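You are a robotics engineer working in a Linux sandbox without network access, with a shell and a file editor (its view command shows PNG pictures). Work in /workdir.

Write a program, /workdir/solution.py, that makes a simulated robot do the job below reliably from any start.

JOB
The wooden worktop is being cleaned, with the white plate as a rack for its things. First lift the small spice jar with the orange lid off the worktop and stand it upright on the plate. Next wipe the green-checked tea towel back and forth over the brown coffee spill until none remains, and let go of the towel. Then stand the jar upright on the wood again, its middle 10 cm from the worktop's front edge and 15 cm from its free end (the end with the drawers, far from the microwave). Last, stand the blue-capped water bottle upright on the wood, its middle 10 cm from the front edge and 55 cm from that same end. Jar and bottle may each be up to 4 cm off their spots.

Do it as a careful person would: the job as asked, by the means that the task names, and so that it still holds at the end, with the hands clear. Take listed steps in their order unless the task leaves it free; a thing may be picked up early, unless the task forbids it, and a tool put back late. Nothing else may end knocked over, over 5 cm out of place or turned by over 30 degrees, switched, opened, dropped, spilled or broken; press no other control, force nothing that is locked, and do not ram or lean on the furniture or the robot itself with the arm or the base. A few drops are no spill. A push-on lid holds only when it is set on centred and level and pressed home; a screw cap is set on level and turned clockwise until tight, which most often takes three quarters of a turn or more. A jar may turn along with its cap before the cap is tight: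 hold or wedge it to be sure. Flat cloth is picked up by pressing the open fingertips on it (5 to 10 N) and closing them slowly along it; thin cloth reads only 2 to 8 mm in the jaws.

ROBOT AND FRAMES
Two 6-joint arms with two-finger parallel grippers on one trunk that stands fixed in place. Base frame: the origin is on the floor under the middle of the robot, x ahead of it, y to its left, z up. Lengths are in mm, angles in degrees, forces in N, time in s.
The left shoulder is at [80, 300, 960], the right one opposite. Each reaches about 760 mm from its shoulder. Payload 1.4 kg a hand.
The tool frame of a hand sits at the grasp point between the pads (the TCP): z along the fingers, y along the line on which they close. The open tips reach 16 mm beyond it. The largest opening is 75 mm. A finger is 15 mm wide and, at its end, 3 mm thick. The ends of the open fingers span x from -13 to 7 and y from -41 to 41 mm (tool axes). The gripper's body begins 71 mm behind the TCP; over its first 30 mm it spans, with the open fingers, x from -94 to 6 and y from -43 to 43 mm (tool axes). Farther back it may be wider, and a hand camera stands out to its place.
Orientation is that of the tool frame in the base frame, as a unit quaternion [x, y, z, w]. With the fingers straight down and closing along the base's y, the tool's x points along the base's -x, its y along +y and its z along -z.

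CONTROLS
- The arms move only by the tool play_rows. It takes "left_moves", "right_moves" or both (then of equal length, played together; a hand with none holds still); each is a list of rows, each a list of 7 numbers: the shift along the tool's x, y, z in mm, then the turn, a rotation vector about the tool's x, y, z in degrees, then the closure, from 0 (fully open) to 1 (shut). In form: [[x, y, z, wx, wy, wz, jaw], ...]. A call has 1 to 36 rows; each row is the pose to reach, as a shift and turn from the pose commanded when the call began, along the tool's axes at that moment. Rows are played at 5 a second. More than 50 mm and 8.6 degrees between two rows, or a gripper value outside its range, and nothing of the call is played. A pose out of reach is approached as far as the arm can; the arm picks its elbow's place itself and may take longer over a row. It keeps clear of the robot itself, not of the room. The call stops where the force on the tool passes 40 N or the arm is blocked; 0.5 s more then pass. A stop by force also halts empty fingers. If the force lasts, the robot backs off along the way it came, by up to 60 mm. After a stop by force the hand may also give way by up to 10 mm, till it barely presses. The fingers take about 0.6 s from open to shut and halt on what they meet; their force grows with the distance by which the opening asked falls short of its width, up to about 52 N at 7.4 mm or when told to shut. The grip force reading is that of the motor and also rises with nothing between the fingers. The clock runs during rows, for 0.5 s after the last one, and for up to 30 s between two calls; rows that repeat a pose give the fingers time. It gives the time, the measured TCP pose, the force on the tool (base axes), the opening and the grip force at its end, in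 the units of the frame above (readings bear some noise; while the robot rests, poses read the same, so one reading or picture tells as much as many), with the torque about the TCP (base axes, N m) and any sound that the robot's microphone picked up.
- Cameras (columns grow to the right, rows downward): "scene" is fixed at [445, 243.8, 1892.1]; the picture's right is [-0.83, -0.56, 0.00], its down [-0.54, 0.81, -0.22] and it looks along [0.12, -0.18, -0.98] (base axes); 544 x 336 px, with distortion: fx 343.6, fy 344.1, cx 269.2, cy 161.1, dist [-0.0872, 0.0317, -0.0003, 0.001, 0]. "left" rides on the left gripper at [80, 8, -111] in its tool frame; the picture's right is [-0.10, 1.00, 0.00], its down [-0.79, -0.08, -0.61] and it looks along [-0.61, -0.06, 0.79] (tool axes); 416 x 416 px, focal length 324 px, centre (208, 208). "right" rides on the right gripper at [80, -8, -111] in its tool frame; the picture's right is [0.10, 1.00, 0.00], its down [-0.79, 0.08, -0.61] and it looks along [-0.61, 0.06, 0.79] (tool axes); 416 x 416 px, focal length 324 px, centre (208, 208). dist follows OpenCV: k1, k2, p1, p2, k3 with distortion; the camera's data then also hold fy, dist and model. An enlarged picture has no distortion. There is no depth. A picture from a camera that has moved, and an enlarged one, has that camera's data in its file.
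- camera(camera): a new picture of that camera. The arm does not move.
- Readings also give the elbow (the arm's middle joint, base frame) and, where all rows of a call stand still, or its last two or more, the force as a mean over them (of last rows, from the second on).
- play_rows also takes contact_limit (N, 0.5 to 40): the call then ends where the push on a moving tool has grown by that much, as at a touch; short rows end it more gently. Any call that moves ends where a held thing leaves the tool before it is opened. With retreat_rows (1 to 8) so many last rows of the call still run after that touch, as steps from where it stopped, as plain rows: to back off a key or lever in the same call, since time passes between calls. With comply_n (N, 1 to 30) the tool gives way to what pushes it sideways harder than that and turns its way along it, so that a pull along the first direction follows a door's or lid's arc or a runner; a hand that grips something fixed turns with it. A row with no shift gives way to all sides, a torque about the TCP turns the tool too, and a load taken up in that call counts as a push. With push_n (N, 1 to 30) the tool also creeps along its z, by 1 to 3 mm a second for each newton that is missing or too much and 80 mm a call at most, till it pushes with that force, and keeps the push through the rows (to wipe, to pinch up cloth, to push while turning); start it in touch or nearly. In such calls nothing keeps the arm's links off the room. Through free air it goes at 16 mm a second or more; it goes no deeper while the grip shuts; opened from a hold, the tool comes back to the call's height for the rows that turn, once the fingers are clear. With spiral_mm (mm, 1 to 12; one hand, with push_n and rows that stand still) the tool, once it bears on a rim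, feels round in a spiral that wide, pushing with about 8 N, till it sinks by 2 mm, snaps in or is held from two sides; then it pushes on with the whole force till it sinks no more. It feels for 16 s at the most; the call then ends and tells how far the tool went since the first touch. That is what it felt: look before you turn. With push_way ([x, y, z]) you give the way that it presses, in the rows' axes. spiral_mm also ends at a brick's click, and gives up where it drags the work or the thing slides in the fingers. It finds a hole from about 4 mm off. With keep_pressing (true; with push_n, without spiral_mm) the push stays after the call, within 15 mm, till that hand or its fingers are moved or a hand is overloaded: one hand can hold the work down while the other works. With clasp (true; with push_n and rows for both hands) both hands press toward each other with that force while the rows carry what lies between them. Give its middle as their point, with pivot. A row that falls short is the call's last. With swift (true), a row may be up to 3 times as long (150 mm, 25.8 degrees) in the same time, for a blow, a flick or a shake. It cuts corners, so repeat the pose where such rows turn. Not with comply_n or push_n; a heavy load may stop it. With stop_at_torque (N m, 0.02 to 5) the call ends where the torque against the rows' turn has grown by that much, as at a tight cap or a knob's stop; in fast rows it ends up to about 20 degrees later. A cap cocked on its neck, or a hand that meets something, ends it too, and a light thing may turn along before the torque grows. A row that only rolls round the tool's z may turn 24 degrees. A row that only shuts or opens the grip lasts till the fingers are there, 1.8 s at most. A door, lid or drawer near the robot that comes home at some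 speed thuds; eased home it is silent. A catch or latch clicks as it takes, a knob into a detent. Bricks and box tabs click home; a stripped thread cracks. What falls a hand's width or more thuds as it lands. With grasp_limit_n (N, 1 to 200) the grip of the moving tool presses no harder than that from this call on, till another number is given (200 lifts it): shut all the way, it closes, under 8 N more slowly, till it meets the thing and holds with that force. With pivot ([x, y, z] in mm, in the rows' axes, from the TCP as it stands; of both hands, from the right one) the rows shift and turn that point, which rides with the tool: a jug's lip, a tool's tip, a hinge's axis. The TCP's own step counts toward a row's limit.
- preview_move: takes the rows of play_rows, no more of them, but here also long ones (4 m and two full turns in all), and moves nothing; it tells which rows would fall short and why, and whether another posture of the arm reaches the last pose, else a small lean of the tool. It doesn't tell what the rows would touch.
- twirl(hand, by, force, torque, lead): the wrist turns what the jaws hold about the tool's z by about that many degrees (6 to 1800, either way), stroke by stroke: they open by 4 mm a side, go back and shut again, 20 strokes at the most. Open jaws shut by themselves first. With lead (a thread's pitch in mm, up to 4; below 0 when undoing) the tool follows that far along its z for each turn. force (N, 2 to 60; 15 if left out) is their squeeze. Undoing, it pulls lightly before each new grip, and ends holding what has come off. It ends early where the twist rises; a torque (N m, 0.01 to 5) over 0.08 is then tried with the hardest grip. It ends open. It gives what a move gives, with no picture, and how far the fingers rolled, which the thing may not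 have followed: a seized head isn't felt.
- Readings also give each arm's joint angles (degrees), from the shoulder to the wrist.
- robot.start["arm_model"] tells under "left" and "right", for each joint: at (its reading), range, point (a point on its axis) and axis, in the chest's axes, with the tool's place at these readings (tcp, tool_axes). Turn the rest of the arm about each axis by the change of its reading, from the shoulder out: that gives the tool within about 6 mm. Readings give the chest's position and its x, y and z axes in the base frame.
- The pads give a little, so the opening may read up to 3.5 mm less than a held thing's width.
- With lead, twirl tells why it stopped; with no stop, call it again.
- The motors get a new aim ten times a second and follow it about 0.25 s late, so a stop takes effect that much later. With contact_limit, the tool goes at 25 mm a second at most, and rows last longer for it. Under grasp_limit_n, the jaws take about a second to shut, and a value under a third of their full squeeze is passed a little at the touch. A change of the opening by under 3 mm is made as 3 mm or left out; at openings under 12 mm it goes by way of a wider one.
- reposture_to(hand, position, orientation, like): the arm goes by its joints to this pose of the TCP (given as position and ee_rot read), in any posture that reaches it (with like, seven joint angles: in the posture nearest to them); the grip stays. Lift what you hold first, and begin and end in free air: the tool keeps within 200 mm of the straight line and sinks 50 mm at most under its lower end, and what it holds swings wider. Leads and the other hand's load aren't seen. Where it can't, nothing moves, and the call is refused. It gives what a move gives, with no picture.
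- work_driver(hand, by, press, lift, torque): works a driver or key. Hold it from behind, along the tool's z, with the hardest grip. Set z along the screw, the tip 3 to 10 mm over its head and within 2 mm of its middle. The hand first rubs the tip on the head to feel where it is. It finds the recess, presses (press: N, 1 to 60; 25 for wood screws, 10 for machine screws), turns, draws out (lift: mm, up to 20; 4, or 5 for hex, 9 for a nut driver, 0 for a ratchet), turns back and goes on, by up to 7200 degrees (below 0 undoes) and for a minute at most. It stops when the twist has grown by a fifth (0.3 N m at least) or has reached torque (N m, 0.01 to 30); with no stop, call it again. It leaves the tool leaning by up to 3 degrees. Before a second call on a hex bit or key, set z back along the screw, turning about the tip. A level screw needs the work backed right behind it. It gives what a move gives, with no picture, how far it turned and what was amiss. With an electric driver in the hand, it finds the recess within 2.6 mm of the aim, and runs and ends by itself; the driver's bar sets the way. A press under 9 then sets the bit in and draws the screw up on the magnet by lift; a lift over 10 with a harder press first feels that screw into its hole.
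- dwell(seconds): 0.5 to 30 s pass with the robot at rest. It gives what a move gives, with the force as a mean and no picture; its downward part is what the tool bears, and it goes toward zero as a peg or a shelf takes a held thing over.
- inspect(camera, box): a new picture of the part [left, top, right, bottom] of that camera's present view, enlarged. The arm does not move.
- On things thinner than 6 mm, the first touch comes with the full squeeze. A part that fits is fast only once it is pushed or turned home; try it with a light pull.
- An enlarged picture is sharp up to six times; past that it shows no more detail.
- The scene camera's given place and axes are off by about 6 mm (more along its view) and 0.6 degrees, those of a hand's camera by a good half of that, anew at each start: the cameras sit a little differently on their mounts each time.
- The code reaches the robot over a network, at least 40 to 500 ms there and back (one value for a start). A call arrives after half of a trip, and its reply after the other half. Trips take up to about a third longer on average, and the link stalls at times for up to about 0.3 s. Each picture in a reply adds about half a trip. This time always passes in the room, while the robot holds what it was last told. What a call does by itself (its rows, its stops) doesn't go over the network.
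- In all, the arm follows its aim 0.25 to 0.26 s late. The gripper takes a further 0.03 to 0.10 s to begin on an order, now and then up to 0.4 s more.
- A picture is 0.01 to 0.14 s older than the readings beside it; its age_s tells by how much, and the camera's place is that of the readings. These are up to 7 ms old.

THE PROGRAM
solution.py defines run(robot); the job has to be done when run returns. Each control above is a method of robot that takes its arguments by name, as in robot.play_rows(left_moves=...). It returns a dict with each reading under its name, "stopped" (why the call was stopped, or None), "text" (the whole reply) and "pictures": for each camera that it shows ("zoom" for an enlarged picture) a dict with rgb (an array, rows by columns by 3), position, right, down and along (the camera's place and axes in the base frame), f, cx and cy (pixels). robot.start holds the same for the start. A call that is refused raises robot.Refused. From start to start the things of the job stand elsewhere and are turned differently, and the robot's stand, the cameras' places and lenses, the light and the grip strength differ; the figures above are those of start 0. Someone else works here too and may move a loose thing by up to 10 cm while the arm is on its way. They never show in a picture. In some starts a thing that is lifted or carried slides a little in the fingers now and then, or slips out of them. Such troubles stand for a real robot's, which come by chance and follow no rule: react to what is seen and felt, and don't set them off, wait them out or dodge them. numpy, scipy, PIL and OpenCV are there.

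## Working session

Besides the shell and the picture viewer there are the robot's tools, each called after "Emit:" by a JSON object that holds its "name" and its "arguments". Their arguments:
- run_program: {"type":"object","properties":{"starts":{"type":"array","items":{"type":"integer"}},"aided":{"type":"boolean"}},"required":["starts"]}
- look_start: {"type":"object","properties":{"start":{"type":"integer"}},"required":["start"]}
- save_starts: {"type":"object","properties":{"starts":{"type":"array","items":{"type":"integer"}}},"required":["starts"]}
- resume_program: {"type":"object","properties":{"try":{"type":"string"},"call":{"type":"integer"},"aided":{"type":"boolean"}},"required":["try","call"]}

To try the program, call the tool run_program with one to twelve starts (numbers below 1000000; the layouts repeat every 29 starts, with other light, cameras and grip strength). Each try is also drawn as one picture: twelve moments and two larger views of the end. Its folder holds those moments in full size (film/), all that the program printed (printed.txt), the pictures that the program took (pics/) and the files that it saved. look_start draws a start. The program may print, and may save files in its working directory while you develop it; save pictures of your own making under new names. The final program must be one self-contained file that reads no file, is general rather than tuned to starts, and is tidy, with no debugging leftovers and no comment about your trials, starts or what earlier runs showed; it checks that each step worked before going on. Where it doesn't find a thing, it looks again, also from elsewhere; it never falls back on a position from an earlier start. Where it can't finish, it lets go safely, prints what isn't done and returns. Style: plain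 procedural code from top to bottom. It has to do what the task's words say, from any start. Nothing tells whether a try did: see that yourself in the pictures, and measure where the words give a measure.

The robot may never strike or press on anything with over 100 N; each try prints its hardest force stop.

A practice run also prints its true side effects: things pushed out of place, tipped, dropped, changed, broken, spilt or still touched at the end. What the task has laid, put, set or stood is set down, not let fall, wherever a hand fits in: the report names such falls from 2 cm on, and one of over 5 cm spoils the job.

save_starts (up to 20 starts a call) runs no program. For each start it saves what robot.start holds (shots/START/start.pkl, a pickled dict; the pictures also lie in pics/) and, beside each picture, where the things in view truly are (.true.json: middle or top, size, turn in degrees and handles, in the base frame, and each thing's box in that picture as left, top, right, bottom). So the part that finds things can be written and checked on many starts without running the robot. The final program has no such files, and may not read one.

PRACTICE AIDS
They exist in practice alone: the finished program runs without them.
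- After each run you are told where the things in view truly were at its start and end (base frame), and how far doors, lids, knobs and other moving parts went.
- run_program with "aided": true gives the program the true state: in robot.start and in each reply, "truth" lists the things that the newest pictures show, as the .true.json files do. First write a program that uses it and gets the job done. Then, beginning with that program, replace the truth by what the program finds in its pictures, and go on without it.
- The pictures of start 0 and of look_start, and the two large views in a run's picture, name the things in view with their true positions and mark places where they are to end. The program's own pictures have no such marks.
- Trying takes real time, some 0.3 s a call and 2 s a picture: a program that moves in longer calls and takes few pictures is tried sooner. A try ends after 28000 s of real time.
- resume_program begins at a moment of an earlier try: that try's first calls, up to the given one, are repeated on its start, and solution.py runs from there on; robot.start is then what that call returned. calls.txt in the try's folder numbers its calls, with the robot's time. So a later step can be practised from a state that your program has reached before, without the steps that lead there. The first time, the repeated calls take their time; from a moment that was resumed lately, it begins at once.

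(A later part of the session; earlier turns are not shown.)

```bash
cd /workdir && awk '$1>=222 && $1<=292' runs/018_start52/log.txt | cut -c1-165 | grep -v "search" | head -70
```

```text
 223.3    mv l None aim [614.4  83.5 974. ] err [ 0.7 -0.8  0.6] [-0.1  0.1  0.2] F [1.4, -0.2, 0.2] w 41.6 34.1  
 223.3 < pick_up True
 223.3 > bring jar {'hand': 'left', 'yaw': -21.4, 'pitch': 58, 'grip_height': 58} 
 223.3 > carry jar {'hand': 'left', 'yaw': -21.4, 'pitch': 58, 'grip_height': 58} 
 226.1    mv l True aim [ 614.4   83.5 1007.6] err [-0.6  0.1 -7.8] [0.3 1.  0.3] F [7.9, -3.2, -3.0] w 41.6 33.9  
 227.3    mv l True aim [ 614.4   83.5 1007.6] err [ 0.1 -0.6  1.1] [ 0.  -0.1 -0. ] F [-2.3, 2.0, -5.0] w 41.6 34.5  
 227.3    slide 0
 227.3    look scene ['bottle'] [614.4  83.5] [672.1  40.9] [649.4  59.5] [3.6 3.7 3.7] 
 231.4    !! time: 231.4 | left_position: [583.4, 133.2, 1021.4] | left_ee_rot: [0.098, 0.852, -0.056, 0.511] | left_force: [-3.6, 1.6, -1.3] | left_moment: [-0.01, 
 231.4    mv l False aim [ 587.1  137.8 1012.6] err [0. 0. 0.] [0. 0. 0.] F [-3.6, 1.6, -1.3] w 0.0 8.1 stopped in row 8 (left hand): the held thing left the tool; t
 231.4 < carry False
 231.4 < bring None
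 231.4 > set_down
 232.8    mv l True aim [ 587.1  137.8 1011.6] err [-0.5  1.2 -1.4] [0.1 0.2 0. ] F [2.2, -0.8, 1.0] w 0.0 8.2  
 234.9    mv l None aim [ 587.1  137.8 1011.6] err [-0.5  1.2 -1.4] [0.1 0.2 0. ] F [-0.7, 0.5, -0.5] w 75.0 0.0  
 237.6    mv l True aim [ 484.4  166.  1043.6] err [-1.2  0.4 -4.6] [0.6 0.6 0.1] F [4.7, -1.7, 0.7] w 75.0 0.0  
 237.6 < set_down None
 237.6    look scene ['bottle', 'jar', 'plate'] [686.4  93.4] [672.2  40.8] [649.4  59.5] [5.8 3.7 3.7] 
 237.6    look left ['bottle'] [686.6  93.4] [672.4  40.8] [649.6  59.5] [5.8 3.7 3.7] [-0.8  0.   0.3  1.8 -2.9 -0.8]
 237.6    look right ['bottle', 'plate'] [686.8  93.6] [672.6  41. ] [649.8  59.8] [5.8 3.6 3.6] [-0.3 -0.5 -0.4 -0.3  0.4 -1.3]
 237.6 > plan_grasp jar [582.5 277.9]
 237.6 < plan_grasp {'hand': 'left', 'yaw': -58.2, 'pitch': 66, 'grip_height': 64}
 242.6    mv r True aim [ 360. -170. 1150.] err [-2.6  0.1 -0.3] [ 0.2 -0.3  0.5] F [0.6, 0.0, -0.2] w 74.7 0.0  
 242.6 > pick_up jar {'hand': 'left', 'yaw': -58.2, 'pitch': 66, 'grip_height': 64} 0
 245.4    mv l True aim [ 596.5  239.4 1031.4] err [-0.5  2.  -2.1] [-0.3  0.4  0.5] F [-11.3, -3.1, -3.4] w 75.0 0.0  
 245.4    look left ['bottle'] [686.6  93.8] [672.4  41.2] [649.6  59.9] [5.7 3.6 3.6] [-0.9  0.1  0.3  1.8 -2.8 -0.8]
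 245.4    look scene ['bottle', 'jar', 'plate'] [686.9  93.7] [672.4  41.2] [649.7  59.9] [4.8 3.6 3.6] 
 248.7    mv l True aim [ 630.9  184.3 1011.9] err [3.2 0.8 3.7] [-0.2 -0.7  0.3] F [-7.1, 0.4, -1.6] w 75.0 0.1  
 248.7    look left ['bottle'] [686.4  94. ] [671.8  41.5] [649.1  60.2] [4.7 3.5 3.6] [-1.   0.   0.3  1.9 -2.9 -0.6]
 248.7    look scene ['bottle', 'jar', 'plate'] [686.3  94. ] [671.8  41.5] [649.2  60.2] [4.4 3.5 3.6] 
 251.8    mv l True aim [656.5 142.  996.9] err [ 1.1  0.  -1.7] [0.2 0.1 0.3] F [-5.2, 1.1, -0.3] w 75.0 0.0  
 251.8    mv l True aim [656.5 142.  996.9] err [ 1.1  0.  -1.7] [0.2 0.1 0.3] F [-5.2, 1.1, -0.3] w 75.0 0.0  
 251.8    look left ['bottle'] [685.9  94.1] [671.5  41.6] [648.8  60.3] [4.4 3.5 3.5] [-1.1 -0.1  0.3  1.9 -3.1 -0.5]
 251.8    look scene ['bottle', 'jar'] [685.9  94.1] [671.5  41.6] [648.9  60.3] [4.2 3.5 3.5] 
 254.3    mv l True aim [656.1 142.1 996.9] err [ 1.1  0.3 -1. ] [0.  0.  0.3] F [-5.4, 0.8, -0.7] w 75.0 0.1  
 254.3    mv l True aim [656.1 142.1 996.9] err [ 1.1  0.3 -1. ] [0.  0.  0.3] F [-5.4, 0.8, -0.7] w 75.0 0.1  
 254.3    look left ['bottle'] [685.7  94.2] [671.3  41.7] [648.7  60.4] [4.2 3.5 3.5] [-1.1 -0.2  0.3  1.9 -3.1 -0.4]
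 254.3    look scene ['bottle', 'jar'] [685.8  94.2] [671.3  41.7] [648.7  60.4] [4.  3.5 3.5] 
 257.6    mv l True aim [685.8  94.2 980. ] err [-0.7  6.  -3. ] [0.5 0.7 0.9] F [-9.3, 3.1, -1.4] w 75.0 0.1  
 261.1    mv l True aim [685.8  94.2 980. ] err [-0.  -0.1  3.7] [-0.1 -0.4  0. ] F [-7.4, 1.7, -3.4] w 75.0 0.0  
 264.6    mv l None aim [685.8  94.2 980. ] err [-3.3 -6.4 13.5] [-0.7 -1.2 -1.3] F [-2.4, 0.5, -0.4] w 0.0 0.2  
 266.8    mv l None aim [685.8  94.2 980. ] err [-3.  -5.3  7.7] [-0.4 -1.  -0.8] F [-3.5, 1.2, -1.5] w 74.9 0.1  
 269.7    mv l True aim [ 627.9  187.7 1013. ] err [-0.   2.1 -6.7] [0.1 0.9 0.3] F [11.9, 0.3, 1.5] w 75.0 0.0  
 269.7 < pick_up False
 269.7    look scene ['bottle', 'jar', 'plate'] [685.8  93. ] [664.9  23.7] [648.7  60.4] [3.9 5.3 3.5] 
 269.7    look left ['bottle'] [686.   92.9] [665.3  26.2] [648.8  60.3] [3.9 4.6 3.5] [-1.1 -0.1  0.3  2.  -2.9 -0.7]
 269.7    look right ['bottle', 'plate'] [686.2  93.1] [666.   25.5] [649.1  60.5] [3.9 4.2 3.5] [-0.2 -0.5 -0.4 -0.3  0.3 -1.4]
 269.7 > plan_grasp jar [582.5 277.9]
 269.7 < plan_grasp {'hand': 'left', 'yaw': -58.3, 'pitch': 66, 'grip_height': 64}
 274.5    mv r True aim [ 360. -170. 1150.] err [-3.  -0.5 -0.3] [ 0.2 -0.4  0.4] F [-0.2, -0.9, -1.2] w 74.7 0.0  
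 274.5 > pick_up jar {'hand': 'left', 'yaw': -58.3, 'pitch': 66, 'grip_height': 64} 1
 276.1    mv l True aim [ 596.1  239.  1031.4] err [ 0.2  3.1 -7.2] [0.3 1.  0.5] F [6.6, 0.5, 1.2] w 75.0 0.0  
 276.1    look left ['bottle'] [686.2  93.1] [666.2  25.6] [649.1  60.5] [3.9 4.1 3.5] [-1.1 -0.2  0.4  2.  -2.7 -0.8]
 276.1    look scene ['bottle', 'jar', 'plate'] [686.2  92.2] [666.  25.] [649.1  60.4] [3.8 3.9 3.5] 
 279.4    mv l True aim [ 630.3  182.8 1011.9] err [ 0.8 -0.8 -0.4] [ 0.1 -0.1 -0. ] F [-8.4, 0.3, -1.8] w 75.0 0.1  
 279.4    look left ['bottle'] [686.2  92.2] [665.7  24.8] [649.1  60.5] [3.8 3.9 3.5] [-1.2 -0.2  0.4  2.  -2.7 -0.7]
 279.4    look scene ['bottle', 'jar', 'plate'] [686.2  91.5] [665.7  24.5] [649.1  60.4] [3.8 3.8 3.5] 
 282.4    mv l True aim [656.5 139.6 996.9] err [ 1.5 -1.   0. ] [0.4 0.  0.4] F [-11.8, 1.8, -1.7] w 75.0 0.0  
 282.4    mv l True aim [656.5 139.6 996.9] err [ 1.5 -1.   0. ] [0.4 0.  0.4] F [-11.8, 1.8, -1.7] w 75.0 0.0  
 282.4    look left ['bottle'] [686.   91.6] [665.5  24.4] [648.9  60.5] [3.8 3.8 3.5] [-1.2 -0.3  0.4  1.9 -2.7 -0.7]
 282.4    look scene ['bottle', 'jar'] [686.1  91. ] [665.5  24.2] [648.9  60.5] [3.7 3.7 3.5] 
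 284.9    mv l True aim [656.4 139.1 996.9] err [ 1.6 -1.4 -0.3] [ 0.3 -0.1  0.3] F [-5.8, 1.1, 0.9] w 75.0 0.2  
 284.9    mv l True aim [656.4 139.1 996.9] err [ 1.6 -1.4 -0.3] [ 0.3 -0.1  0.3] F [-5.8, 1.1, 0.9] w 75.0 0.2  
 284.9    look left ['bottle'] [685.9  91.1] [665.4  24.3] [648.8  60.5] [3.7 3.7 3.5] [-1.2 -0.4  0.4  1.9 -2.8 -0.6]
 284.9    look scene ['bottle', 'jar'] [685.9  90.7] [665.4  24.1] [648.8  60.5] [3.7 3.7 3.5] 
 288.2    mv l True aim [685.9  90.7 980. ] err [-0.9 -0.6 -1.1] [0.3 0.1 0. ] F [-16.3, 3.0, -3.4] w 75.0 0.0  
 288.2    mv l True aim [685.9  90.7 980. ] err [-0.9 -0.6 -1.1] [0.3 0.1 0. ] F [-16.3, 3.0, -3.4] w 75.0 0.0  
 291.8    mv l None aim [685.9  90.7 980. ] err [-0.2 -0.9 -6.9] [0.4 0.9 0.5] F [5.9, -0.9, 2.3] w 0.0 34.2  
```

View /workdir/runs/018_start52/film.png

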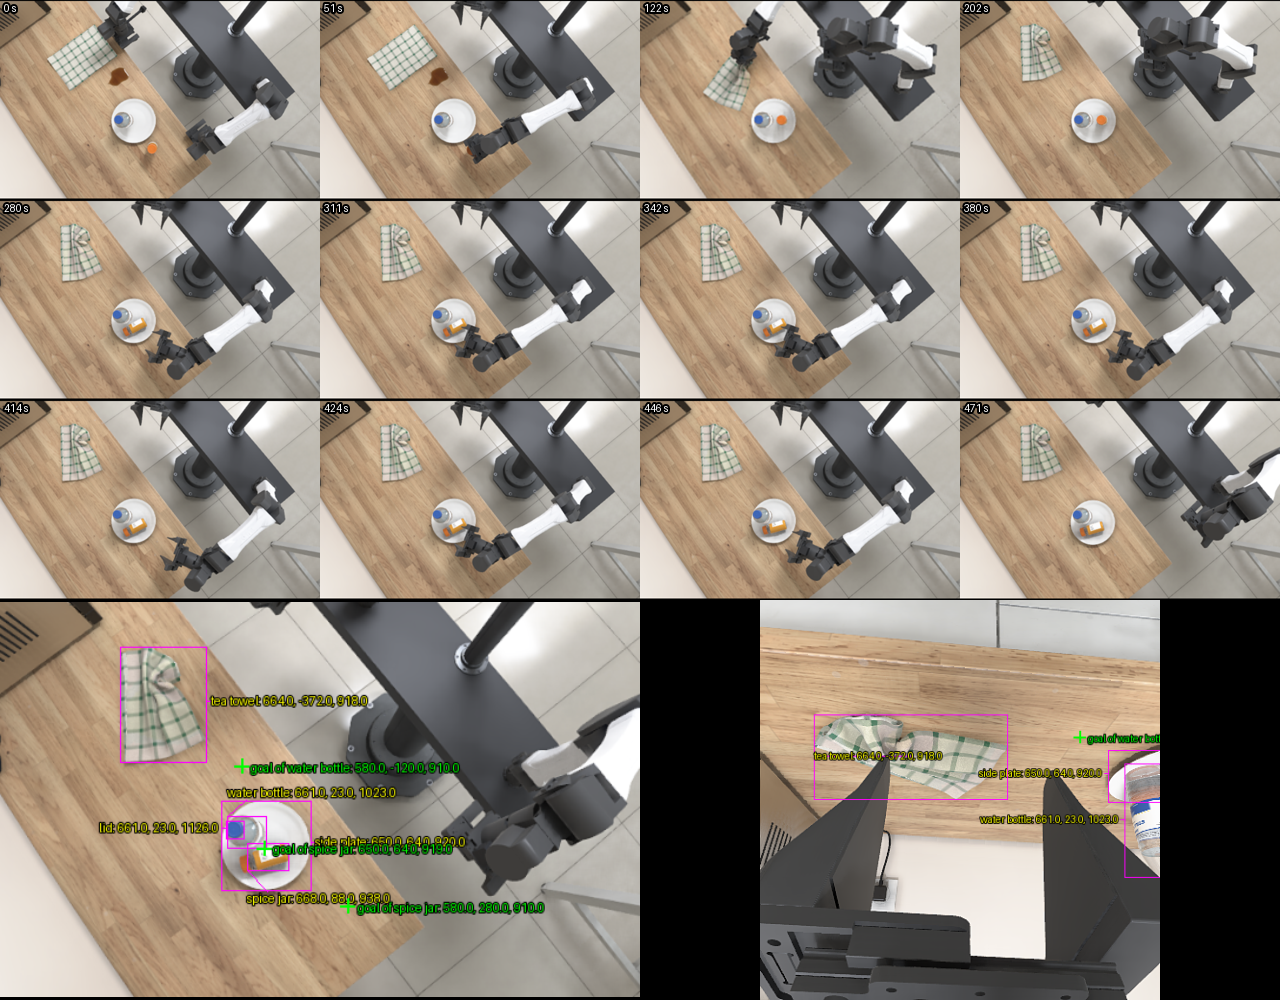

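```bash
cd /workdir && python3 - <<'EOF'
import glob,re
from collections import Counter
C=Counter(); P=Counter()
for f in sorted(glob.glob('runs/01[4678]*/log.txt')):
    if 'start52' in f: continue
    name=None; pk=None
    for l in open(f):
        if '> search' in l: name=l.split()[3]; seen=[]; t=l.split()[0]
        elif '< search' in l:
            k=(name,'hand' if set(seen)-{'scene'} else 'scene only'); C[k]+=1
            if k[1]!='hand': print(f[5:16],t,name)
            name=None
        elif name and ' look ' in l and "'%s'"%name in l: seen.append(l.split()[2])
        if '> pick_up' in l: pk=l.split()[3]; pat=''
        elif '< pick_up' in l: P[pk,pat,l.split()[3]]+=1; pk=None
        elif pk and ' look left' in l: pat+='x' if "'%s'"%pk in l else '.'
print(C); print(sorted(P.items()))
EOF
grep -n "231.4" runs/018_start52/calls.txt; awk '$1>=275 && $1<=282' runs/018_start48/log.txt | cut -c1-150 | tail -12
```

```text
014_start13 188.5 jar
014_start15 182.6 jar
014_start16 206.8 jar
014_start17 191.7 jar
014_start18 210.8 jar
014_start19 181.4 jar
014_start21 204.1 jar
014_start22 213.5 jar
014_start23 223.7 jar
014_start24 232.0 jar
014_start25 193.1 jar
014_start9/ 225.1 jar
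016_start30 187.1 jar
016_start31 214.8 jar
016_start33 190.8 jar
016_start34 204.3 jar
016_start35 183.9 jar
016_start36 341.7 bottle
016_start37 189.6 jar
016_start38 184.6 jar
016_start39 185.6 jar
016_start40 196.7 jar
016_start56 180.7 jar
017_start41 186.6 jar
017_start42 189.5 jar
017_start43 202.8 jar
017_start44 209.5 jar
017_start45 187.3 jar
017_start46 188.3 jar
017_start47 216.2 jar
017_start47 338.8 bottle
017_start58 195.8 jar
017_start63 199.4 jar
017_start64 217.6 jar
017_start67 223.2 jar
018_start48 185.3 jar
018_start48 285.1 bottle
018_start49 239.0 jar
018_start50 185.0 jar
018_start50 276.4 bottle
018_start50 280.4 bottle
018_start51 187.3 jar
018_start53 193.3 jar
018_start54 205.6 jar
018_start55 198.9 jar
018_start55 292.2 bottle
018_start74 197.1 jar
018_start87 207.4 jar
018_start93 242.8 jar
018_start96 184.2 jar
Counter({('jar', 'hand'): 194, ('bottle', 'hand'): 146, ('jar', 'scene only'): 44, ('bottle', 'scene only'): 6})
[(('bottle', 'xxx.', 'True'), 1), (('bottle', 'xxxx', 'False'), 9), (('bottle', 'xxxx', 'True'), 52), (('jar', 'xxxx', 'True'), 99)]
136:136 231.4 s play_rows
 276.9    mv l True aim [ 536.4   -4.5 1066.3] err [-2.2 -1.5 -8. ] [ 0.6  1.2 -0. ] F [3.4, -1.5, 1.7] w 74.6 0.1  
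 276.9 < set_down None
 276.9 > search bottle
 276.9    look scene ['bottle', 'jar', 'plate'] [635.2 327.9] [629.1 -69.6] [718.8 110.3] [3.4 5.9 3.9] 
 276.9    look left ['bottle'] [634.8 327.9] [629.2 -70.9] [718.5 110.2] [3.4 4.9 3.8] [-0.2  0.   0.3  1.7  1.1 -1.3]
 276.9    look right ['jar'] [635. 328.] [629.3 -70.8] [718.6 110.3] [3.3 4.9 3.8] [-0.5 -0.3 -0.1 -0.7 -1.2 -3.5]
 276.9 < search None
 281.0    mv l True aim [ 380.5  378.1 1164.9] err [-1.2  1.1 -3.8] [-0.5  1.   0.1] F [-1.1, -2.4, -3.2] w 74.6 0.1  
 281.0 > search jar
 281.0    look scene ['bottle', 'jar', 'plate'] [634.9 328. ] [629.  -70.4] [718.5 110.3] [3.3 4.6 3.8] 
 281.0    look left ['bottle', 'jar', 'plate'] [603.2 335.5] [629.6 -70.1] [718.9 110.3] [6.1 4.5 3.7] [-0.2  0.1  0.3  1.6  1.4 -0.7]
 281.0    look right ['jar'] [641.1 336.1] [629.7 -70.1] [718.9 110.3] [19.   4.5  3.7] [-0.6 -0.3 -0.1 -0.8 -1.2 -3.5]
```

```bash
cd /workdir && cat build.sh && wc -l src/*.py && cat src/a_head.py src/b_geom.py
```

```text
#!/bin/bash
# usage: build.sh [debug]
cd /workdir
cat src/a_head.py src/b_geom.py src/c_see.py src/d_arm.py src/e_track.py src/f_plan.py src/g_job.py > solution.py
if [ "$1" = debug ]; then cat src/y_steps.py src/z_debug.py >> solution.py; fi
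if [ "$1" = emul ]; then cat src/y_steps.py src/z_debug.py src/x_emulate.py >> solution.py; fi
python3 -m py_compile solution.py && wc -l solution.py
   27 src/a_head.py
   76 src/b_geom.py
  282 src/c_see.py
  196 src/d_arm.py
  133 src/e_track.py
   49 src/f_plan.py
  494 src/g_job.py
   30 src/x_emulate.py
    1 src/y_steps.py
   59 src/z_debug.py
 1347 total
"""Rack the spice jar on the plate, wipe up the coffee, then stand jar and bottle on their spots.

Lengths are in mm and angles in degrees, in the robot's base frame. The left hand moves the jar
and the bottle, the right hand wipes. Everything is found in the pictures.
"""
import cv2
import numpy as np
from scipy import ndimage
from scipy.optimize import least_squares, lsq_linear
from scipy.spatial.transform import Rotation

# The worktop and the things on it. Heights are counted from each thing's foot. mark_z is the height
# of the lid's middle or of the rim, and printed the span of heights in which a slide shows. A grasp
# is the fingers' pitch and their height; the flatter ones reach farther.
TOP = 910.0
TOP_THICKNESS = 40.0
PLATE_FLOOR = 6.0
PLATE_FLAT = 72.0
PLATE = dict(name="plate", radius=99.5, height=20.0, mark_z=19.0, size_error=0.04)
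JAR = dict(name="jar", radius=21.5, height=103.0, mark_z=95.0, size_error=0.05, lid_radius=18.8, lid_half=8.0,
           weight=1.2, squeeze=35.0, held_width=42.0, printed=(-5, 100),
           grasps=[(58, 58), (66, 64), (74, 70), (45, 58)])
BOTTLE = dict(name="bottle", radius=32.0, height=217.0, mark_z=209.0, size_error=0.08, lid_radius=14.9, lid_half=8.0,
              weight=5.0, squeeze=26.0, held_width=56.0, printed=(45, 140),
              grasps=[(80, 120), (88, 124), (94, 128), (97, 133), (65, 120)])

UP = np.array([0.0, 0.0, 1.0])


# ---------------------------------------------------------------- geometry

def unit(v):
    return np.asarray(v, float) / np.linalg.norm(v)


def at(xy, z):
    return np.array([xy[0], xy[1], z], float)


def turn(degrees):
    """Rotation matrix of a rotation vector."""
    return Rotation.from_rotvec(degrees, degrees=True).as_matrix()


def turn_of(matrix):
    return Rotation.from_matrix(matrix).as_rotvec(degrees=True)


def facing(yaw, pitch, roll=0.0):
    """Tool orientation with the fingers raised by pitch from straight down, toward yaw."""
    return Rotation.from_euler("ZYZ", [yaw, 180 - pitch, roll], degrees=True).as_matrix()


def heading(yaw):
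    return np.array([np.cos(np.radians(yaw)), np.sin(np.radians(yaw)), 0.0])


def ring(centre, radius, axis=UP, count=72):
    first = unit(np.cross(axis, [0.3, 0.9, 0.1]))
    angle = np.linspace(0, 2 * np.pi, count, endpoint=False)[:, None]
    return centre + radius * (np.cos(angle) * first + np.sin(angle) * np.cross(axis, first))


def view_of(picture):
    """A picture with its camera: the columns of axes are right, down and along."""
    axes = np.array([picture["right"], picture["down"], picture["along"]], float).T
    return dict(rgb=picture["rgb"].astype(np.float32), at=np.array(picture["position"], float),
                axes=Rotation.from_matrix(axes).as_matrix(), dist=np.array(picture.get("dist", np.zeros(5)), float),
                f=np.array([picture["f"], picture.get("fy", picture["f"])]), c=np.array([picture["cx"], picture["cy"]]) - 0.5)


def project(view, points):
    """Pixels of points; what lies behind the camera or far off its axis lands far outside."""
    local = (np.asarray(points, float) - view["at"]) @ view["axes"]
    depth = np.maximum(local[..., 2], 1e-3)
    x, y = np.clip(local[..., 0] / depth, -50, 50), np.clip(local[..., 1] / depth, -50, 50)
    k1, k2, p1, p2, k3 = view["dist"]
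    r2 = np.minimum(x * x + y * y, 1.5)
    gain = 1 + r2 * (k1 + r2 * (k2 + r2 * k3))
    bent = np.stack([x * gain + 2 * p1 * x * y + p2 * (r2 + 2 * x * x), y * gain + 2 * p2 * x * y + p1 * (r2 + 2 * y * y)], -1)
    return bent * view["f"] + view["c"]


def rays(view, pixels):
    """Directions through pixels, scaled to a depth of one."""
    plain = ((np.asarray(pixels, float) - view["c"]) / view["f"]).reshape(-1, 1, 2)
    xy = cv2.undistortPoints(plain, np.eye(3), view["dist"]).reshape(-1, 2)
    return (np.c_[xy, np.ones(len(xy))] @ view["axes"].T).reshape(np.shape(pixels)[:-1] + (3,))


def on_level(view, pixels, z):
    ray = rays(view, pixels)
    return view["at"] + ray * (z - view["at"][2]) / np.minimum(ray[..., 2:], -1e-3)


def in_frame(view, pixels, margin=1):
    rows, columns = view["rgb"].shape[:2]
    return np.all((pixels >= margin) & (pixels <= np.array([columns, rows]) - 1 - margin), -1)


def sample(image, pixels):
    grid = np.asarray(pixels, np.float32)
    return cv2.remap(image, grid[..., 0], grid[..., 1], cv2.INTER_LINEAR, borderMode=cv2.BORDER_REPLICATE)
```

```bash
cd /workdir && cat src/g_job.py
```

```text
# ---------------------------------------------------------------- looking round

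# Poses from which the hand cameras overlook the worktop: x, y, z, yaw and pitch.
LOOKOUTS = dict(left=[(340, 300, 1140, 0, 28), (340, 420, 1150, 8, 30), (380, 380, 1170, -25, 38), (380, 150, 1170, -10, 38)],
                right=[(340, -300, 1140, 0, 28), (420, -260, 1160, 32, 38), (360, -170, 1150, 18, 32)])


def facing_toward(position, target):
    """Orientation in which the hand camera sees target below the fingertips."""
    way = target - position
    yaw = np.degrees(np.arctan2(way[1], way[0]))
    return facing(yaw, np.clip(np.degrees(np.arctan2(np.hypot(*way[:2]) + 135, 20 - way[2])) - 16, 36, 70))


def go_to_lookout(hand, number, target=None):
    x, y, z, yaw, pitch = LOOKOUTS[hand][number]
    position = np.array([x, y, z], float)
    travel(hand, position, facing(yaw, pitch) if target is None else facing_toward(position, target))


def raise_hand(hand):
    """Bring the hand up from beside the worktop, drawing it back first."""
    position, orientation = pose(hand)
    yaw = bearing(hand, position)
    back = at(state[hand]["pivot"], 0) + heading(yaw) * min(265.0, np.linalg.norm(position[:2] - state[hand]["pivot"]))
    move(hand, (at(back, position[2]), orientation), (at(back, 1000), facing(yaw, 20)), (at(back, 1120), facing(yaw, 28)), jaw=0.0)


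def agreed_spill(views, front):
    """The fullest sight of the spill that another picture bears out, or None."""
    pools = [pool for pool in (find_spill(view, front, blocks(12)) for view in views) if len(pool) > 150]
    borne_out = [pool for pool in pools if sum(np.linalg.norm(pool.mean(0) - other.mean(0)) < 45 for other in pools) > 1]
    return max(borne_out, key=len, default=None)


def survey():
    """Find the things, the spill and the worktop's edges, and calibrate both arms on them."""
    look("scene")
    for hand in ("left", "right"):
        raise_hand(hand)
    views = []
    for again in (False, True, True):
        for hand in ("left", "right"):
            for number in range(len(LOOKOUTS[hand])):
                aimed = (again or hand == "right") and number > 0 and "plate" in state["known"]
                go_to_lookout(hand, number, at(place(PLATE), TOP + 60) if aimed else None)
                for camera in ("scene", hand) if number == 0 else (hand,):
                    look(camera)
                    views.append(state["view"])
        seen = [corrected(view) for view in views]
        front = find_edge(seen, 0, 1, (-350, 400), blocks(12))
        end = front and find_edge(seen, 1, -1, (front + 20, front + 400), blocks(12))
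        spill = agreed_spill(seen, front) if end else None
        if spill is not None and len(state["known"]) == 3:
            state.update(front=front, end=end, spill=spill)
            return
    raise Trouble("the plate, the jar, the bottle, the spill and the worktop's edges were not all found")


def sighted(cameras, thing):
    """Whether new pictures show the thing standing, so that its place is well known."""
    slots = SLOTS[thing["name"]]
    return sum(thing["name"] in look(camera) for camera in cameras) > 0 and state["doubt"][slots, slots].sum() < 13 ** 2


def search(thing):
    """Look for the thing from one place after another until it is seen standing."""
    if sighted(("scene", "left", "right"), thing):
        return
    for forget in (False, True):
        if forget:
            state["known"].discard(thing["name"])
        for hand in ("left", "right"):
            for number in range(len(LOOKOUTS[hand]))[::-1]:
                go_to_lookout(hand, number, None if forget else at(place(thing), TOP + thing["mark_z"]))
                if sighted((hand, "scene"), thing):
                    return
    raise Trouble(f"the {thing['name']} is not seen standing anywhere")


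# ---------------------------------------------------------------- moving the jar and the bottle

LIFT = 39.0      # a thing is carried this high over the wood, which clears the plate's rim


def standoff(position, yaw, pitch, back):
    return position - back * heading(yaw) + 0.3 * back * UP, facing(yaw, pitch)


def shortfall(hand, position, yaw, pitch):
    """How far short of a position the arm's reach ends, if it is still to lift there."""
    way, orientation = heading(yaw), facing(yaw, pitch)
    return next((short for short in range(0, 30, 2) if reachable(hand, position + 20 * UP - short * way, orientation)), 30)


def best_yaw(hand, thing, xy, grip_height, pitch):
    """The yaw in which the hand comes best to a thing standing at xy, and a mark for room and reach."""
    middle = at(xy, floor_at(xy) + grip_height)
    options = []
    for swing in (0, 12, -12, 25, -25, 40, -40):
        yaw = bearing(hand, xy) + swing
        short = shortfall(hand, middle, yaw, pitch)
        poses = [standoff(middle - short * heading(yaw), yaw, pitch, back) for back in (0, 60, 35, 110)]
        room = min(clearance(*one, blocks(without=thing)) for one in poses)
        if short < 0.7 * thing["radius"] and room > -15 and all(reachable(hand, *one) for one in poses[:2]):
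            options.append((min(room, 20) - 0.1 * abs(swing) - 60 * short / thing["radius"], yaw))
        if room > 20 and (options or short == 30):
            break
    return max(options)[::-1] if options else (None, -np.inf)


def plan_grasp(thing, target):
    """Hand, yaw, pitch and grip height that suit both where the thing stands and its target."""
    best, best_mark = None, -np.inf
    for hand in ("left", "right"):
        for rank, (pitch, grip_height) in enumerate(thing["grasps"]):
            yaw, mark = best_yaw(hand, thing, place(thing), grip_height, pitch)
            mark = min(mark, best_yaw(hand, thing, target, grip_height, pitch)[1]) - rank
            if mark > best_mark:
                best, best_mark = dict(hand=hand, yaw=yaw, pitch=pitch, grip_height=grip_height), mark
            if best_mark > 16:
                return best
    if best is None:
        raise Trouble(f"no hand can take the {thing['name']} to its place")
    return best


def grasp_pose(thing, grasp, back):
    """The pose so far back from gripping the thing, or from as near to its middle as the arm reaches."""
    middle = at(place(thing), floor_at(place(thing)) + grasp["grip_height"])
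    yaw, pitch = grasp["yaw"], grasp["pitch"]
    return standoff(middle - shortfall(grasp["hand"], middle, yaw, pitch) * heading(yaw), yaw, pitch, back)


def draw_back(hand, distance):
    """Draw the open hand back and a little up, along the way its fingers point."""
    position, orientation = aim(hand)
    way = unit(at(orientation[:, 2], 0))
    move(hand, (position - distance * (way - 0.3 * UP), orientation), speed=70)


def grip(hand, jaw, limit=None):
    options = dict(grasp_limit_n=limit) if limit else {}
    play(hand, [state[hand]["command"]] * 4, np.r_[np.linspace(state[hand]["jaw"], jaw, 4)[1:], jaw], **options)


def foot_of(grasp):
    position, orientation = pose(grasp["hand"])
    return position + orientation @ grasp["foot"]


def held_stripes(thing, grasp):
    position, orientation = pose(grasp["hand"])
    view = corrected(snap(grasp["hand"]))
    return stripes_of(view, thing, position + orientation @ grasp["first_foot"], orientation @ grasp["axis"])


def pick_up(thing, grasp, patience):
    """Close in on the thing, looking at every step, and grip it; says whether it is held.

    Patience is how many of the last looks may have missed the thing.
    """
    hand, planned, last, missed = grasp["hand"], place(thing), thing["radius"] + 35, 0
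    planned_short = np.linalg.norm(grasp_pose(thing, grasp, 0)[0][:2] - planned)
    travel(hand, *grasp_pose(thing, grasp, last + 115), jaw=0.0)
    for back in (last + 50, last, last, 0):
        missed = 0 if thing["name"] in look(hand) or thing["name"] in look("scene") else missed + 1
        too_far = np.linalg.norm(grasp_pose(thing, grasp, 0)[0][:2] - place(thing)) > planned_short + 5
        if np.linalg.norm(place(thing) - planned) > 18 or missed > patience + (back > 0) or too_far:
            draw_back(hand, 0 if back > last else 50)
            return False
        if not (move(hand, grasp_pose(thing, grasp, back), speed=70) and (back > last or settle(hand, (4.0, 1.5, 4.0)))):
            draw_back(hand, 70)
            return False
    grip(hand, 1.0, thing["squeeze"])
    if not -7 < state[hand]["width"] - thing["held_width"] < 9:
        grip(hand, 0.0)
        draw_back(hand, 110)
        return False
    position, orientation = pose(hand)
    foot = orientation.T @ (at(place(thing), floor_at(place(thing))) - position)
    grasp.update(foot=foot, first_foot=foot, axis=orientation.T @ UP, tilt=facing(grasp["yaw"], 0).T @ orientation)
    grasp["stripes"] = held_stripes(thing, grasp)
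    state.update(held=thing, grasp=grasp)
    return True


def still_holds(hand):
    return state[hand]["width"] > 20 and state[hand]["squeeze"] > 12


def follow_slide(thing, grasp):
    """See how far the held thing has slid down in the fingers, and move its foot with it."""
    slide = slide_between(grasp["stripes"], held_stripes(thing, grasp))
    grasp["foot"] = min(grasp["foot"], grasp["first_foot"] - slide * grasp["axis"], key=lambda foot: foot @ grasp["axis"])
    return np.linalg.norm(grasp["foot"] - grasp["first_foot"])


def on_rim(thing, xy):
    return PLATE_FLAT - thing["radius"] < np.linalg.norm(xy[:2] - place(PLATE)) < PLATE["radius"] + thing["radius"] + 3


def carry(thing, grasp, target_of):
    """Lift the held thing and bring it over its target; says whether it got there.

    It goes in short legs. Before each, the hand makes up for what the thing has slid in the
    fingers, and the other things are looked at again. A long slide ends it over level ground.
    """
    hand = grasp["hand"]
    detours = [reach * heading(angle) for reach in (40, 80, 130) for angle in range(0, 360, 45)]
    for _ in range(20):
        position, orientation = aim(hand)
        level = TOP + LIFT - (orientation @ grasp["foot"])[2]
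        if position[2] < level - 4 or pose(hand)[0][2] < level - 8:
            going = (move(hand, (at(position, level), orientation), speed=25, push=thing["weight"] * UP)
                     and settle(hand, (10.0, 10.0, 4.0), tries=4))
        else:
            look("scene")
            target = target_of()
            yaw = best_yaw(hand, thing, target, grasp["grip_height"], grasp["pitch"])[0]
            orientation = orientation if yaw is None else facing(yaw, 0) @ grasp["tilt"]
            goal = at(target - (orientation @ grasp["foot"])[:2], level)
            if np.linalg.norm(goal - position) < 6:
                return settle(hand, (4.0, 3.0, 7.0), tries=4)
            way = route(hand, goal, orientation, detours)
            going = move(hand, *(way if len(way) < 6 else way[:4]), speed=50)
        if not going or not still_holds(hand) or follow_slide(thing, grasp) > 18 and not on_rim(thing, foot_of(grasp)):
            return False
    return False


def bring(thing, grasp, target_of):
    """Carry the thing to its target; should it slip onto the plate's rim, to level ground near by."""
    ends = [place(thing), target_of()]
    for _ in range(3):
        if carry(thing, grasp, target_of) or not still_holds(grasp["hand"]):
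            return
        foot = foot_of(grasp)
        rests_on = TOP + PLATE["height"] - 5 if on_rim(thing, foot) else floor_at(foot)
        grasp["foot"] = grasp["foot"] - max(foot[2] - rests_on, 0) * grasp["axis"]
        if not on_rim(thing, foot):
            return
        target_of = min(ends, key=lambda end: np.linalg.norm(end - foot[:2])).copy


def set_down():
    """Lower what is held step by step until it sinks no more, let go, and draw the hand back.

    The joints may stick for a step, so well above the ground it takes two stalls in a row.
    """
    thing, grasp = state["held"], state["grasp"]
    hand, stalls = grasp["hand"], 0
    for number in range(16):
        foot, (position, orientation) = foot_of(grasp), aim(hand)
        height = foot[2] - floor_at(foot)
        step = np.clip(height - 6, 5, 12)
        if not still_holds(hand) or not move(hand, (position - step * UP, orientation), speed=25):
            break
        stalls = stalls + 1 if number > 0 and foot[2] - foot_of(grasp)[2] < 0.35 * step else 0
        if stalls > (height > 12):
            break
    move(hand, (at(aim(hand)[0], pose(hand)[0][2] - 1), aim(hand)[1]), speed=25, push=-0.5 * UP)
    set_place(thing, foot_of(grasp), 20.0)
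    grip(hand, 0.0)
    state["held"] = None
    draw_back(hand, thing["radius"] + 85)


def stand(thing, target_of, tolerance):
    """Stand the thing upright at target_of(), and see that it stands there."""
    failures = 0
    for _ in range(9):
        search(thing)
        if np.linalg.norm(place(thing) - target_of()) < tolerance:
            return
        grasp = plan_grasp(thing, target_of())
        go_to_lookout(*(("right", -1, at(place(PLATE), TOP + 60)) if grasp["hand"] == "left" else ("left", 0)))
        if pick_up(thing, grasp, failures):
            bring(thing, grasp, target_of)
            set_down()
            failures = 0
        else:
            failures += 1
    raise Trouble(f"the {thing['name']} could not be brought to its place")


def rack_spot():
    """A place on the plate's floor beside the bottle."""
    away = place(PLATE) - place(BOTTLE)
    way = unit(away + 5 * unit(state["left"]["pivot"] - place(PLATE)))
    return place(PLATE) + way * np.clip(73 - np.linalg.norm(away), 0, 50)


def spot(thing, from_front, from_end):
    """A place on the wood, shifted a little should the plate stand too close."""
    xy = np.array([state["front"] + from_front, state["end"] - from_end])
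    away = xy - place(PLATE)
    return xy + unit(away) * np.clip(PLATE["radius"] + thing["radius"] + 10 - np.linalg.norm(away), 0, 25)


def jar_spot():
    return spot(JAR, 100, 150)


def bottle_spot():
    return spot(BOTTLE, 100, 550)


# ---------------------------------------------------------------- wiping

PRESS = 7.0
LEANS = [(42, 0), (46, 20), (50, 45), (53, 60)]     # pitch and roll: the more the hand leans, the farther it reaches


def cloth_pose(xy, lean=LEANS[0], rise=0.0):
    """Pose of the right hand with its fingertips on the cloth at xy."""
    orientation = facing(bearing("right", xy), *lean)
    return at(xy, TOP + 5 + rise) - 16 * orientation[:, 2], orientation


def lean_for(places):
    return next((lean for lean in LEANS if all(reachable("right", *cloth_pose(xy, lean)) for xy in places)), LEANS[-1])


def pinch_point(view):
    """A place well inside the towel, near its front left corner, or None."""
    places, cloth = find_towel(corrected(view), state["front"], blocks(10))
    depth = 3.0 * ndimage.distance_transform_edt(np.pad(cloth, 1))[1:-1, 1:-1]
    if depth.max() < 25:
        return None
    inside = places[depth >= min(48.0, 0.8 * depth.max())][:, :2]
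    too_far = np.maximum(np.linalg.norm(inside - state["right"]["pivot"], axis=1) - 625, 0)
    return inside[np.argmax(inside[:, 1] - 1.5 * inside[:, 0] - 10 * too_far)]


def take_towel():
    """Press the open fingertips on the towel and close them along it."""
    for attempt in range(8):
        go_to_lookout("right", attempt % len(LOOKOUTS["right"]))
        point = pinch_point(snap("right"))
        if point is None:
            point = pinch_point(snap("scene"))
        for _ in range(3):
            if point is None:
                break
            travel("right", at(point, TOP + 150) - 130 * heading(bearing("right", point)), facing(bearing("right", point), 30), jaw=0.0)
            planned, point = point, pinch_point(snap("right"))
            if point is not None and np.linalg.norm(point - planned) < 35:
                break
        if point is None:
            continue
        move("right", cloth_pose(point, rise=35))
        move("right", cloth_pose(point), speed=50)
        move("right", cloth_pose(point), push=-PRESS * UP)
        play("right", [state["right"]["command"]] * 12, np.r_[np.linspace(0.1, 1, 10), 1, 1])
        state["towel_held"] = True
        if state["right"]["width"] > 1.5:
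            return
        release_towel()
    raise Trouble("the towel could not be picked up")


def release_towel():
    position, orientation = aim("right")
    move("right", (position + 4 * UP, orientation), push=np.zeros(3))
    grip("right", 0.0)
    state["towel_held"] = False
    yaw = bearing("right", position)
    move("right", (position + 50 * UP - 15 * heading(yaw), orientation), (position + 130 * UP - 130 * heading(yaw), facing(yaw, 30)))


def rub(corners, lean=LEANS[0]):
    """Slide the pinched towel from corner to corner, pressing on it; says whether it stayed in the fingers."""
    for corner in corners:
        position, orientation = cloth_pose(corner, lean)
        side = np.sign(position[1] - aim("right")[0][1])
        move("right", (position, orientation), speed=110, push=[0, side * state["drag"], -PRESS])
        state["drag"] = np.clip(state["drag"] + 0.05 * side * (aim("right")[0] - pose("right")[0])[1], 1, 6)
        if state["right"]["width"] < 1.0:
            release_towel()
            return False
    return True


def wipe_lanes(stains):
    """Rub back and forth over the stains in lanes; says whether the towel stayed in the fingers."""
    low, high = stains.min(0), stains.max(0)
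    lanes = np.maximum(np.linspace(low[0], high[0], int((high[0] - low[0]) / 14) + 2), state["front"] + 25)
    ends = [(x, stains[abs(stains[:, 0] - x) < 25 + abs(stains[:, 0] - x).min(), 1].max() + 20) for x in lanes]
    strokes = [corner for end in ends + ends[::-1] for corner in ((end[0], low[1] - 55), end)]
    return rub(strokes + strokes[:1], lean_for(ends))


def stains_left():
    """Places round the spill where coffee shows, or where it was and the wood cannot be seen."""
    spill = state["spill"]
    low, high = np.maximum(spill.min(0) - (45, 90), (state["front"] + 12, -np.inf)), spill.max(0) + 45
    corners = np.array([at([x, y], TOP) for x in (low[0], high[0]) for y in (low[1], high[1])])
    hidden, found = np.ones(len(spill), bool), [np.zeros((0, 2))]
    for camera in ("left", "scene"):
        view = corrected(snap(camera))
        pixels = np.clip(project(view, corners), 0, view["rgb"].shape[1::-1])
        if np.ptp(pixels, axis=0).min() > 20:
            view = corrected(snap(camera, [int(v) for v in (*pixels.min(0), *pixels.max(0))]))
            places, free, stains = find_stains(view, low, high, blocks(25))
            hidden &= ~free[tuple(np.clip(spill - low, 0, None).astype(int).T)]
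            found.append(places[stains])
    return np.vstack(found + [spill[hidden]] * int(hidden.mean() > 0.1))


def towel_gap(xy):
    """How far the nearest bit of towel that is seen lies from xy."""
    gaps = [300.0]
    for camera in ("left", "scene"):
        places, cloth = find_towel(corrected(snap(camera)), state["front"], blocks(10))
        gaps.extend(np.linalg.norm(places[cloth][:, :2] - xy, axis=1))
    return min(gaps)


def wipe():
    """Wipe until no coffee shows, and leave the towel beside the spill's place, clear of the bottle's spot."""
    stains = state["spill"]
    yaw = bearing("left", stains.mean(0)) + 5
    travel("left", at(stains.mean(0), 1180) - 290 * heading(yaw), facing(yaw, 34))
    aside = np.array([state["front"] + 135, stains[:, 1].min() - 250])
    rounds = 0
    for _ in range(10):
        if not state["towel_held"]:
            take_towel()
        if len(stains) and not wipe_lanes(stains) or not rub([aside]):
            continue
        stains, rounds = stains_left(), rounds + 1
        if len(stains) and rounds < 4:
            continue
        if rub([aside + (0, np.clip(towel_gap(bottle_spot()) - 110, -60, 130))]):
            release_towel()
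        go_to_lookout("right", 0)
        if len(stains):
            print("Not sure: after four rounds of wiping, brown marks still show on the wood")
            stains = stains[:0]
        if towel_gap(bottle_spot()) > BOTTLE["radius"] + 15:
            return
    raise Trouble("the towel kept slipping from the fingers")


# ---------------------------------------------------------------- the job

def rack_jar():
    stand(JAR, rack_spot, 20)


def return_jar():
    stand(JAR, jar_spot, 18)


def place_bottle():
    stand(BOTTLE, bottle_spot, 18)


def check_places():
    go_to_lookout("left", 2)
    stand(JAR, jar_spot, 25)
    stand(BOTTLE, bottle_spot, 25)


def clear_hands():
    """Set down or let go of whatever is held, and take both hands away from the worktop."""
    if state["held"]:
        set_down()
    if state["towel_held"]:
        release_towel()
    for hand in ("left", "right"):
        go_to_lookout(hand, 0)


def run(robot):
    prepare(robot)
    begin_tracking()
    state.update(towel_held=False, drag=3.3)
    steps = [(survey, "finding the things"), (rack_jar, "standing the jar on the plate"), (wipe, "wiping up the coffee"),
             (return_jar, "standing the jar on its spot"), (place_bottle, "standing the bottle on its spot"),
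             (check_places, "checking that jar and bottle are on their spots")]
    for number, (step, _) in enumerate(steps):
        try:
            step()
        except (Trouble, robot.Refused) as trouble:
            print(f"Stopped, as {trouble}. Not done:", "; ".join(words for _, words in steps[number:]))
            break
    try:
        clear_hands()
    except robot.Refused as refusal:
        print("Not done: taking the hands away:", refusal)
```

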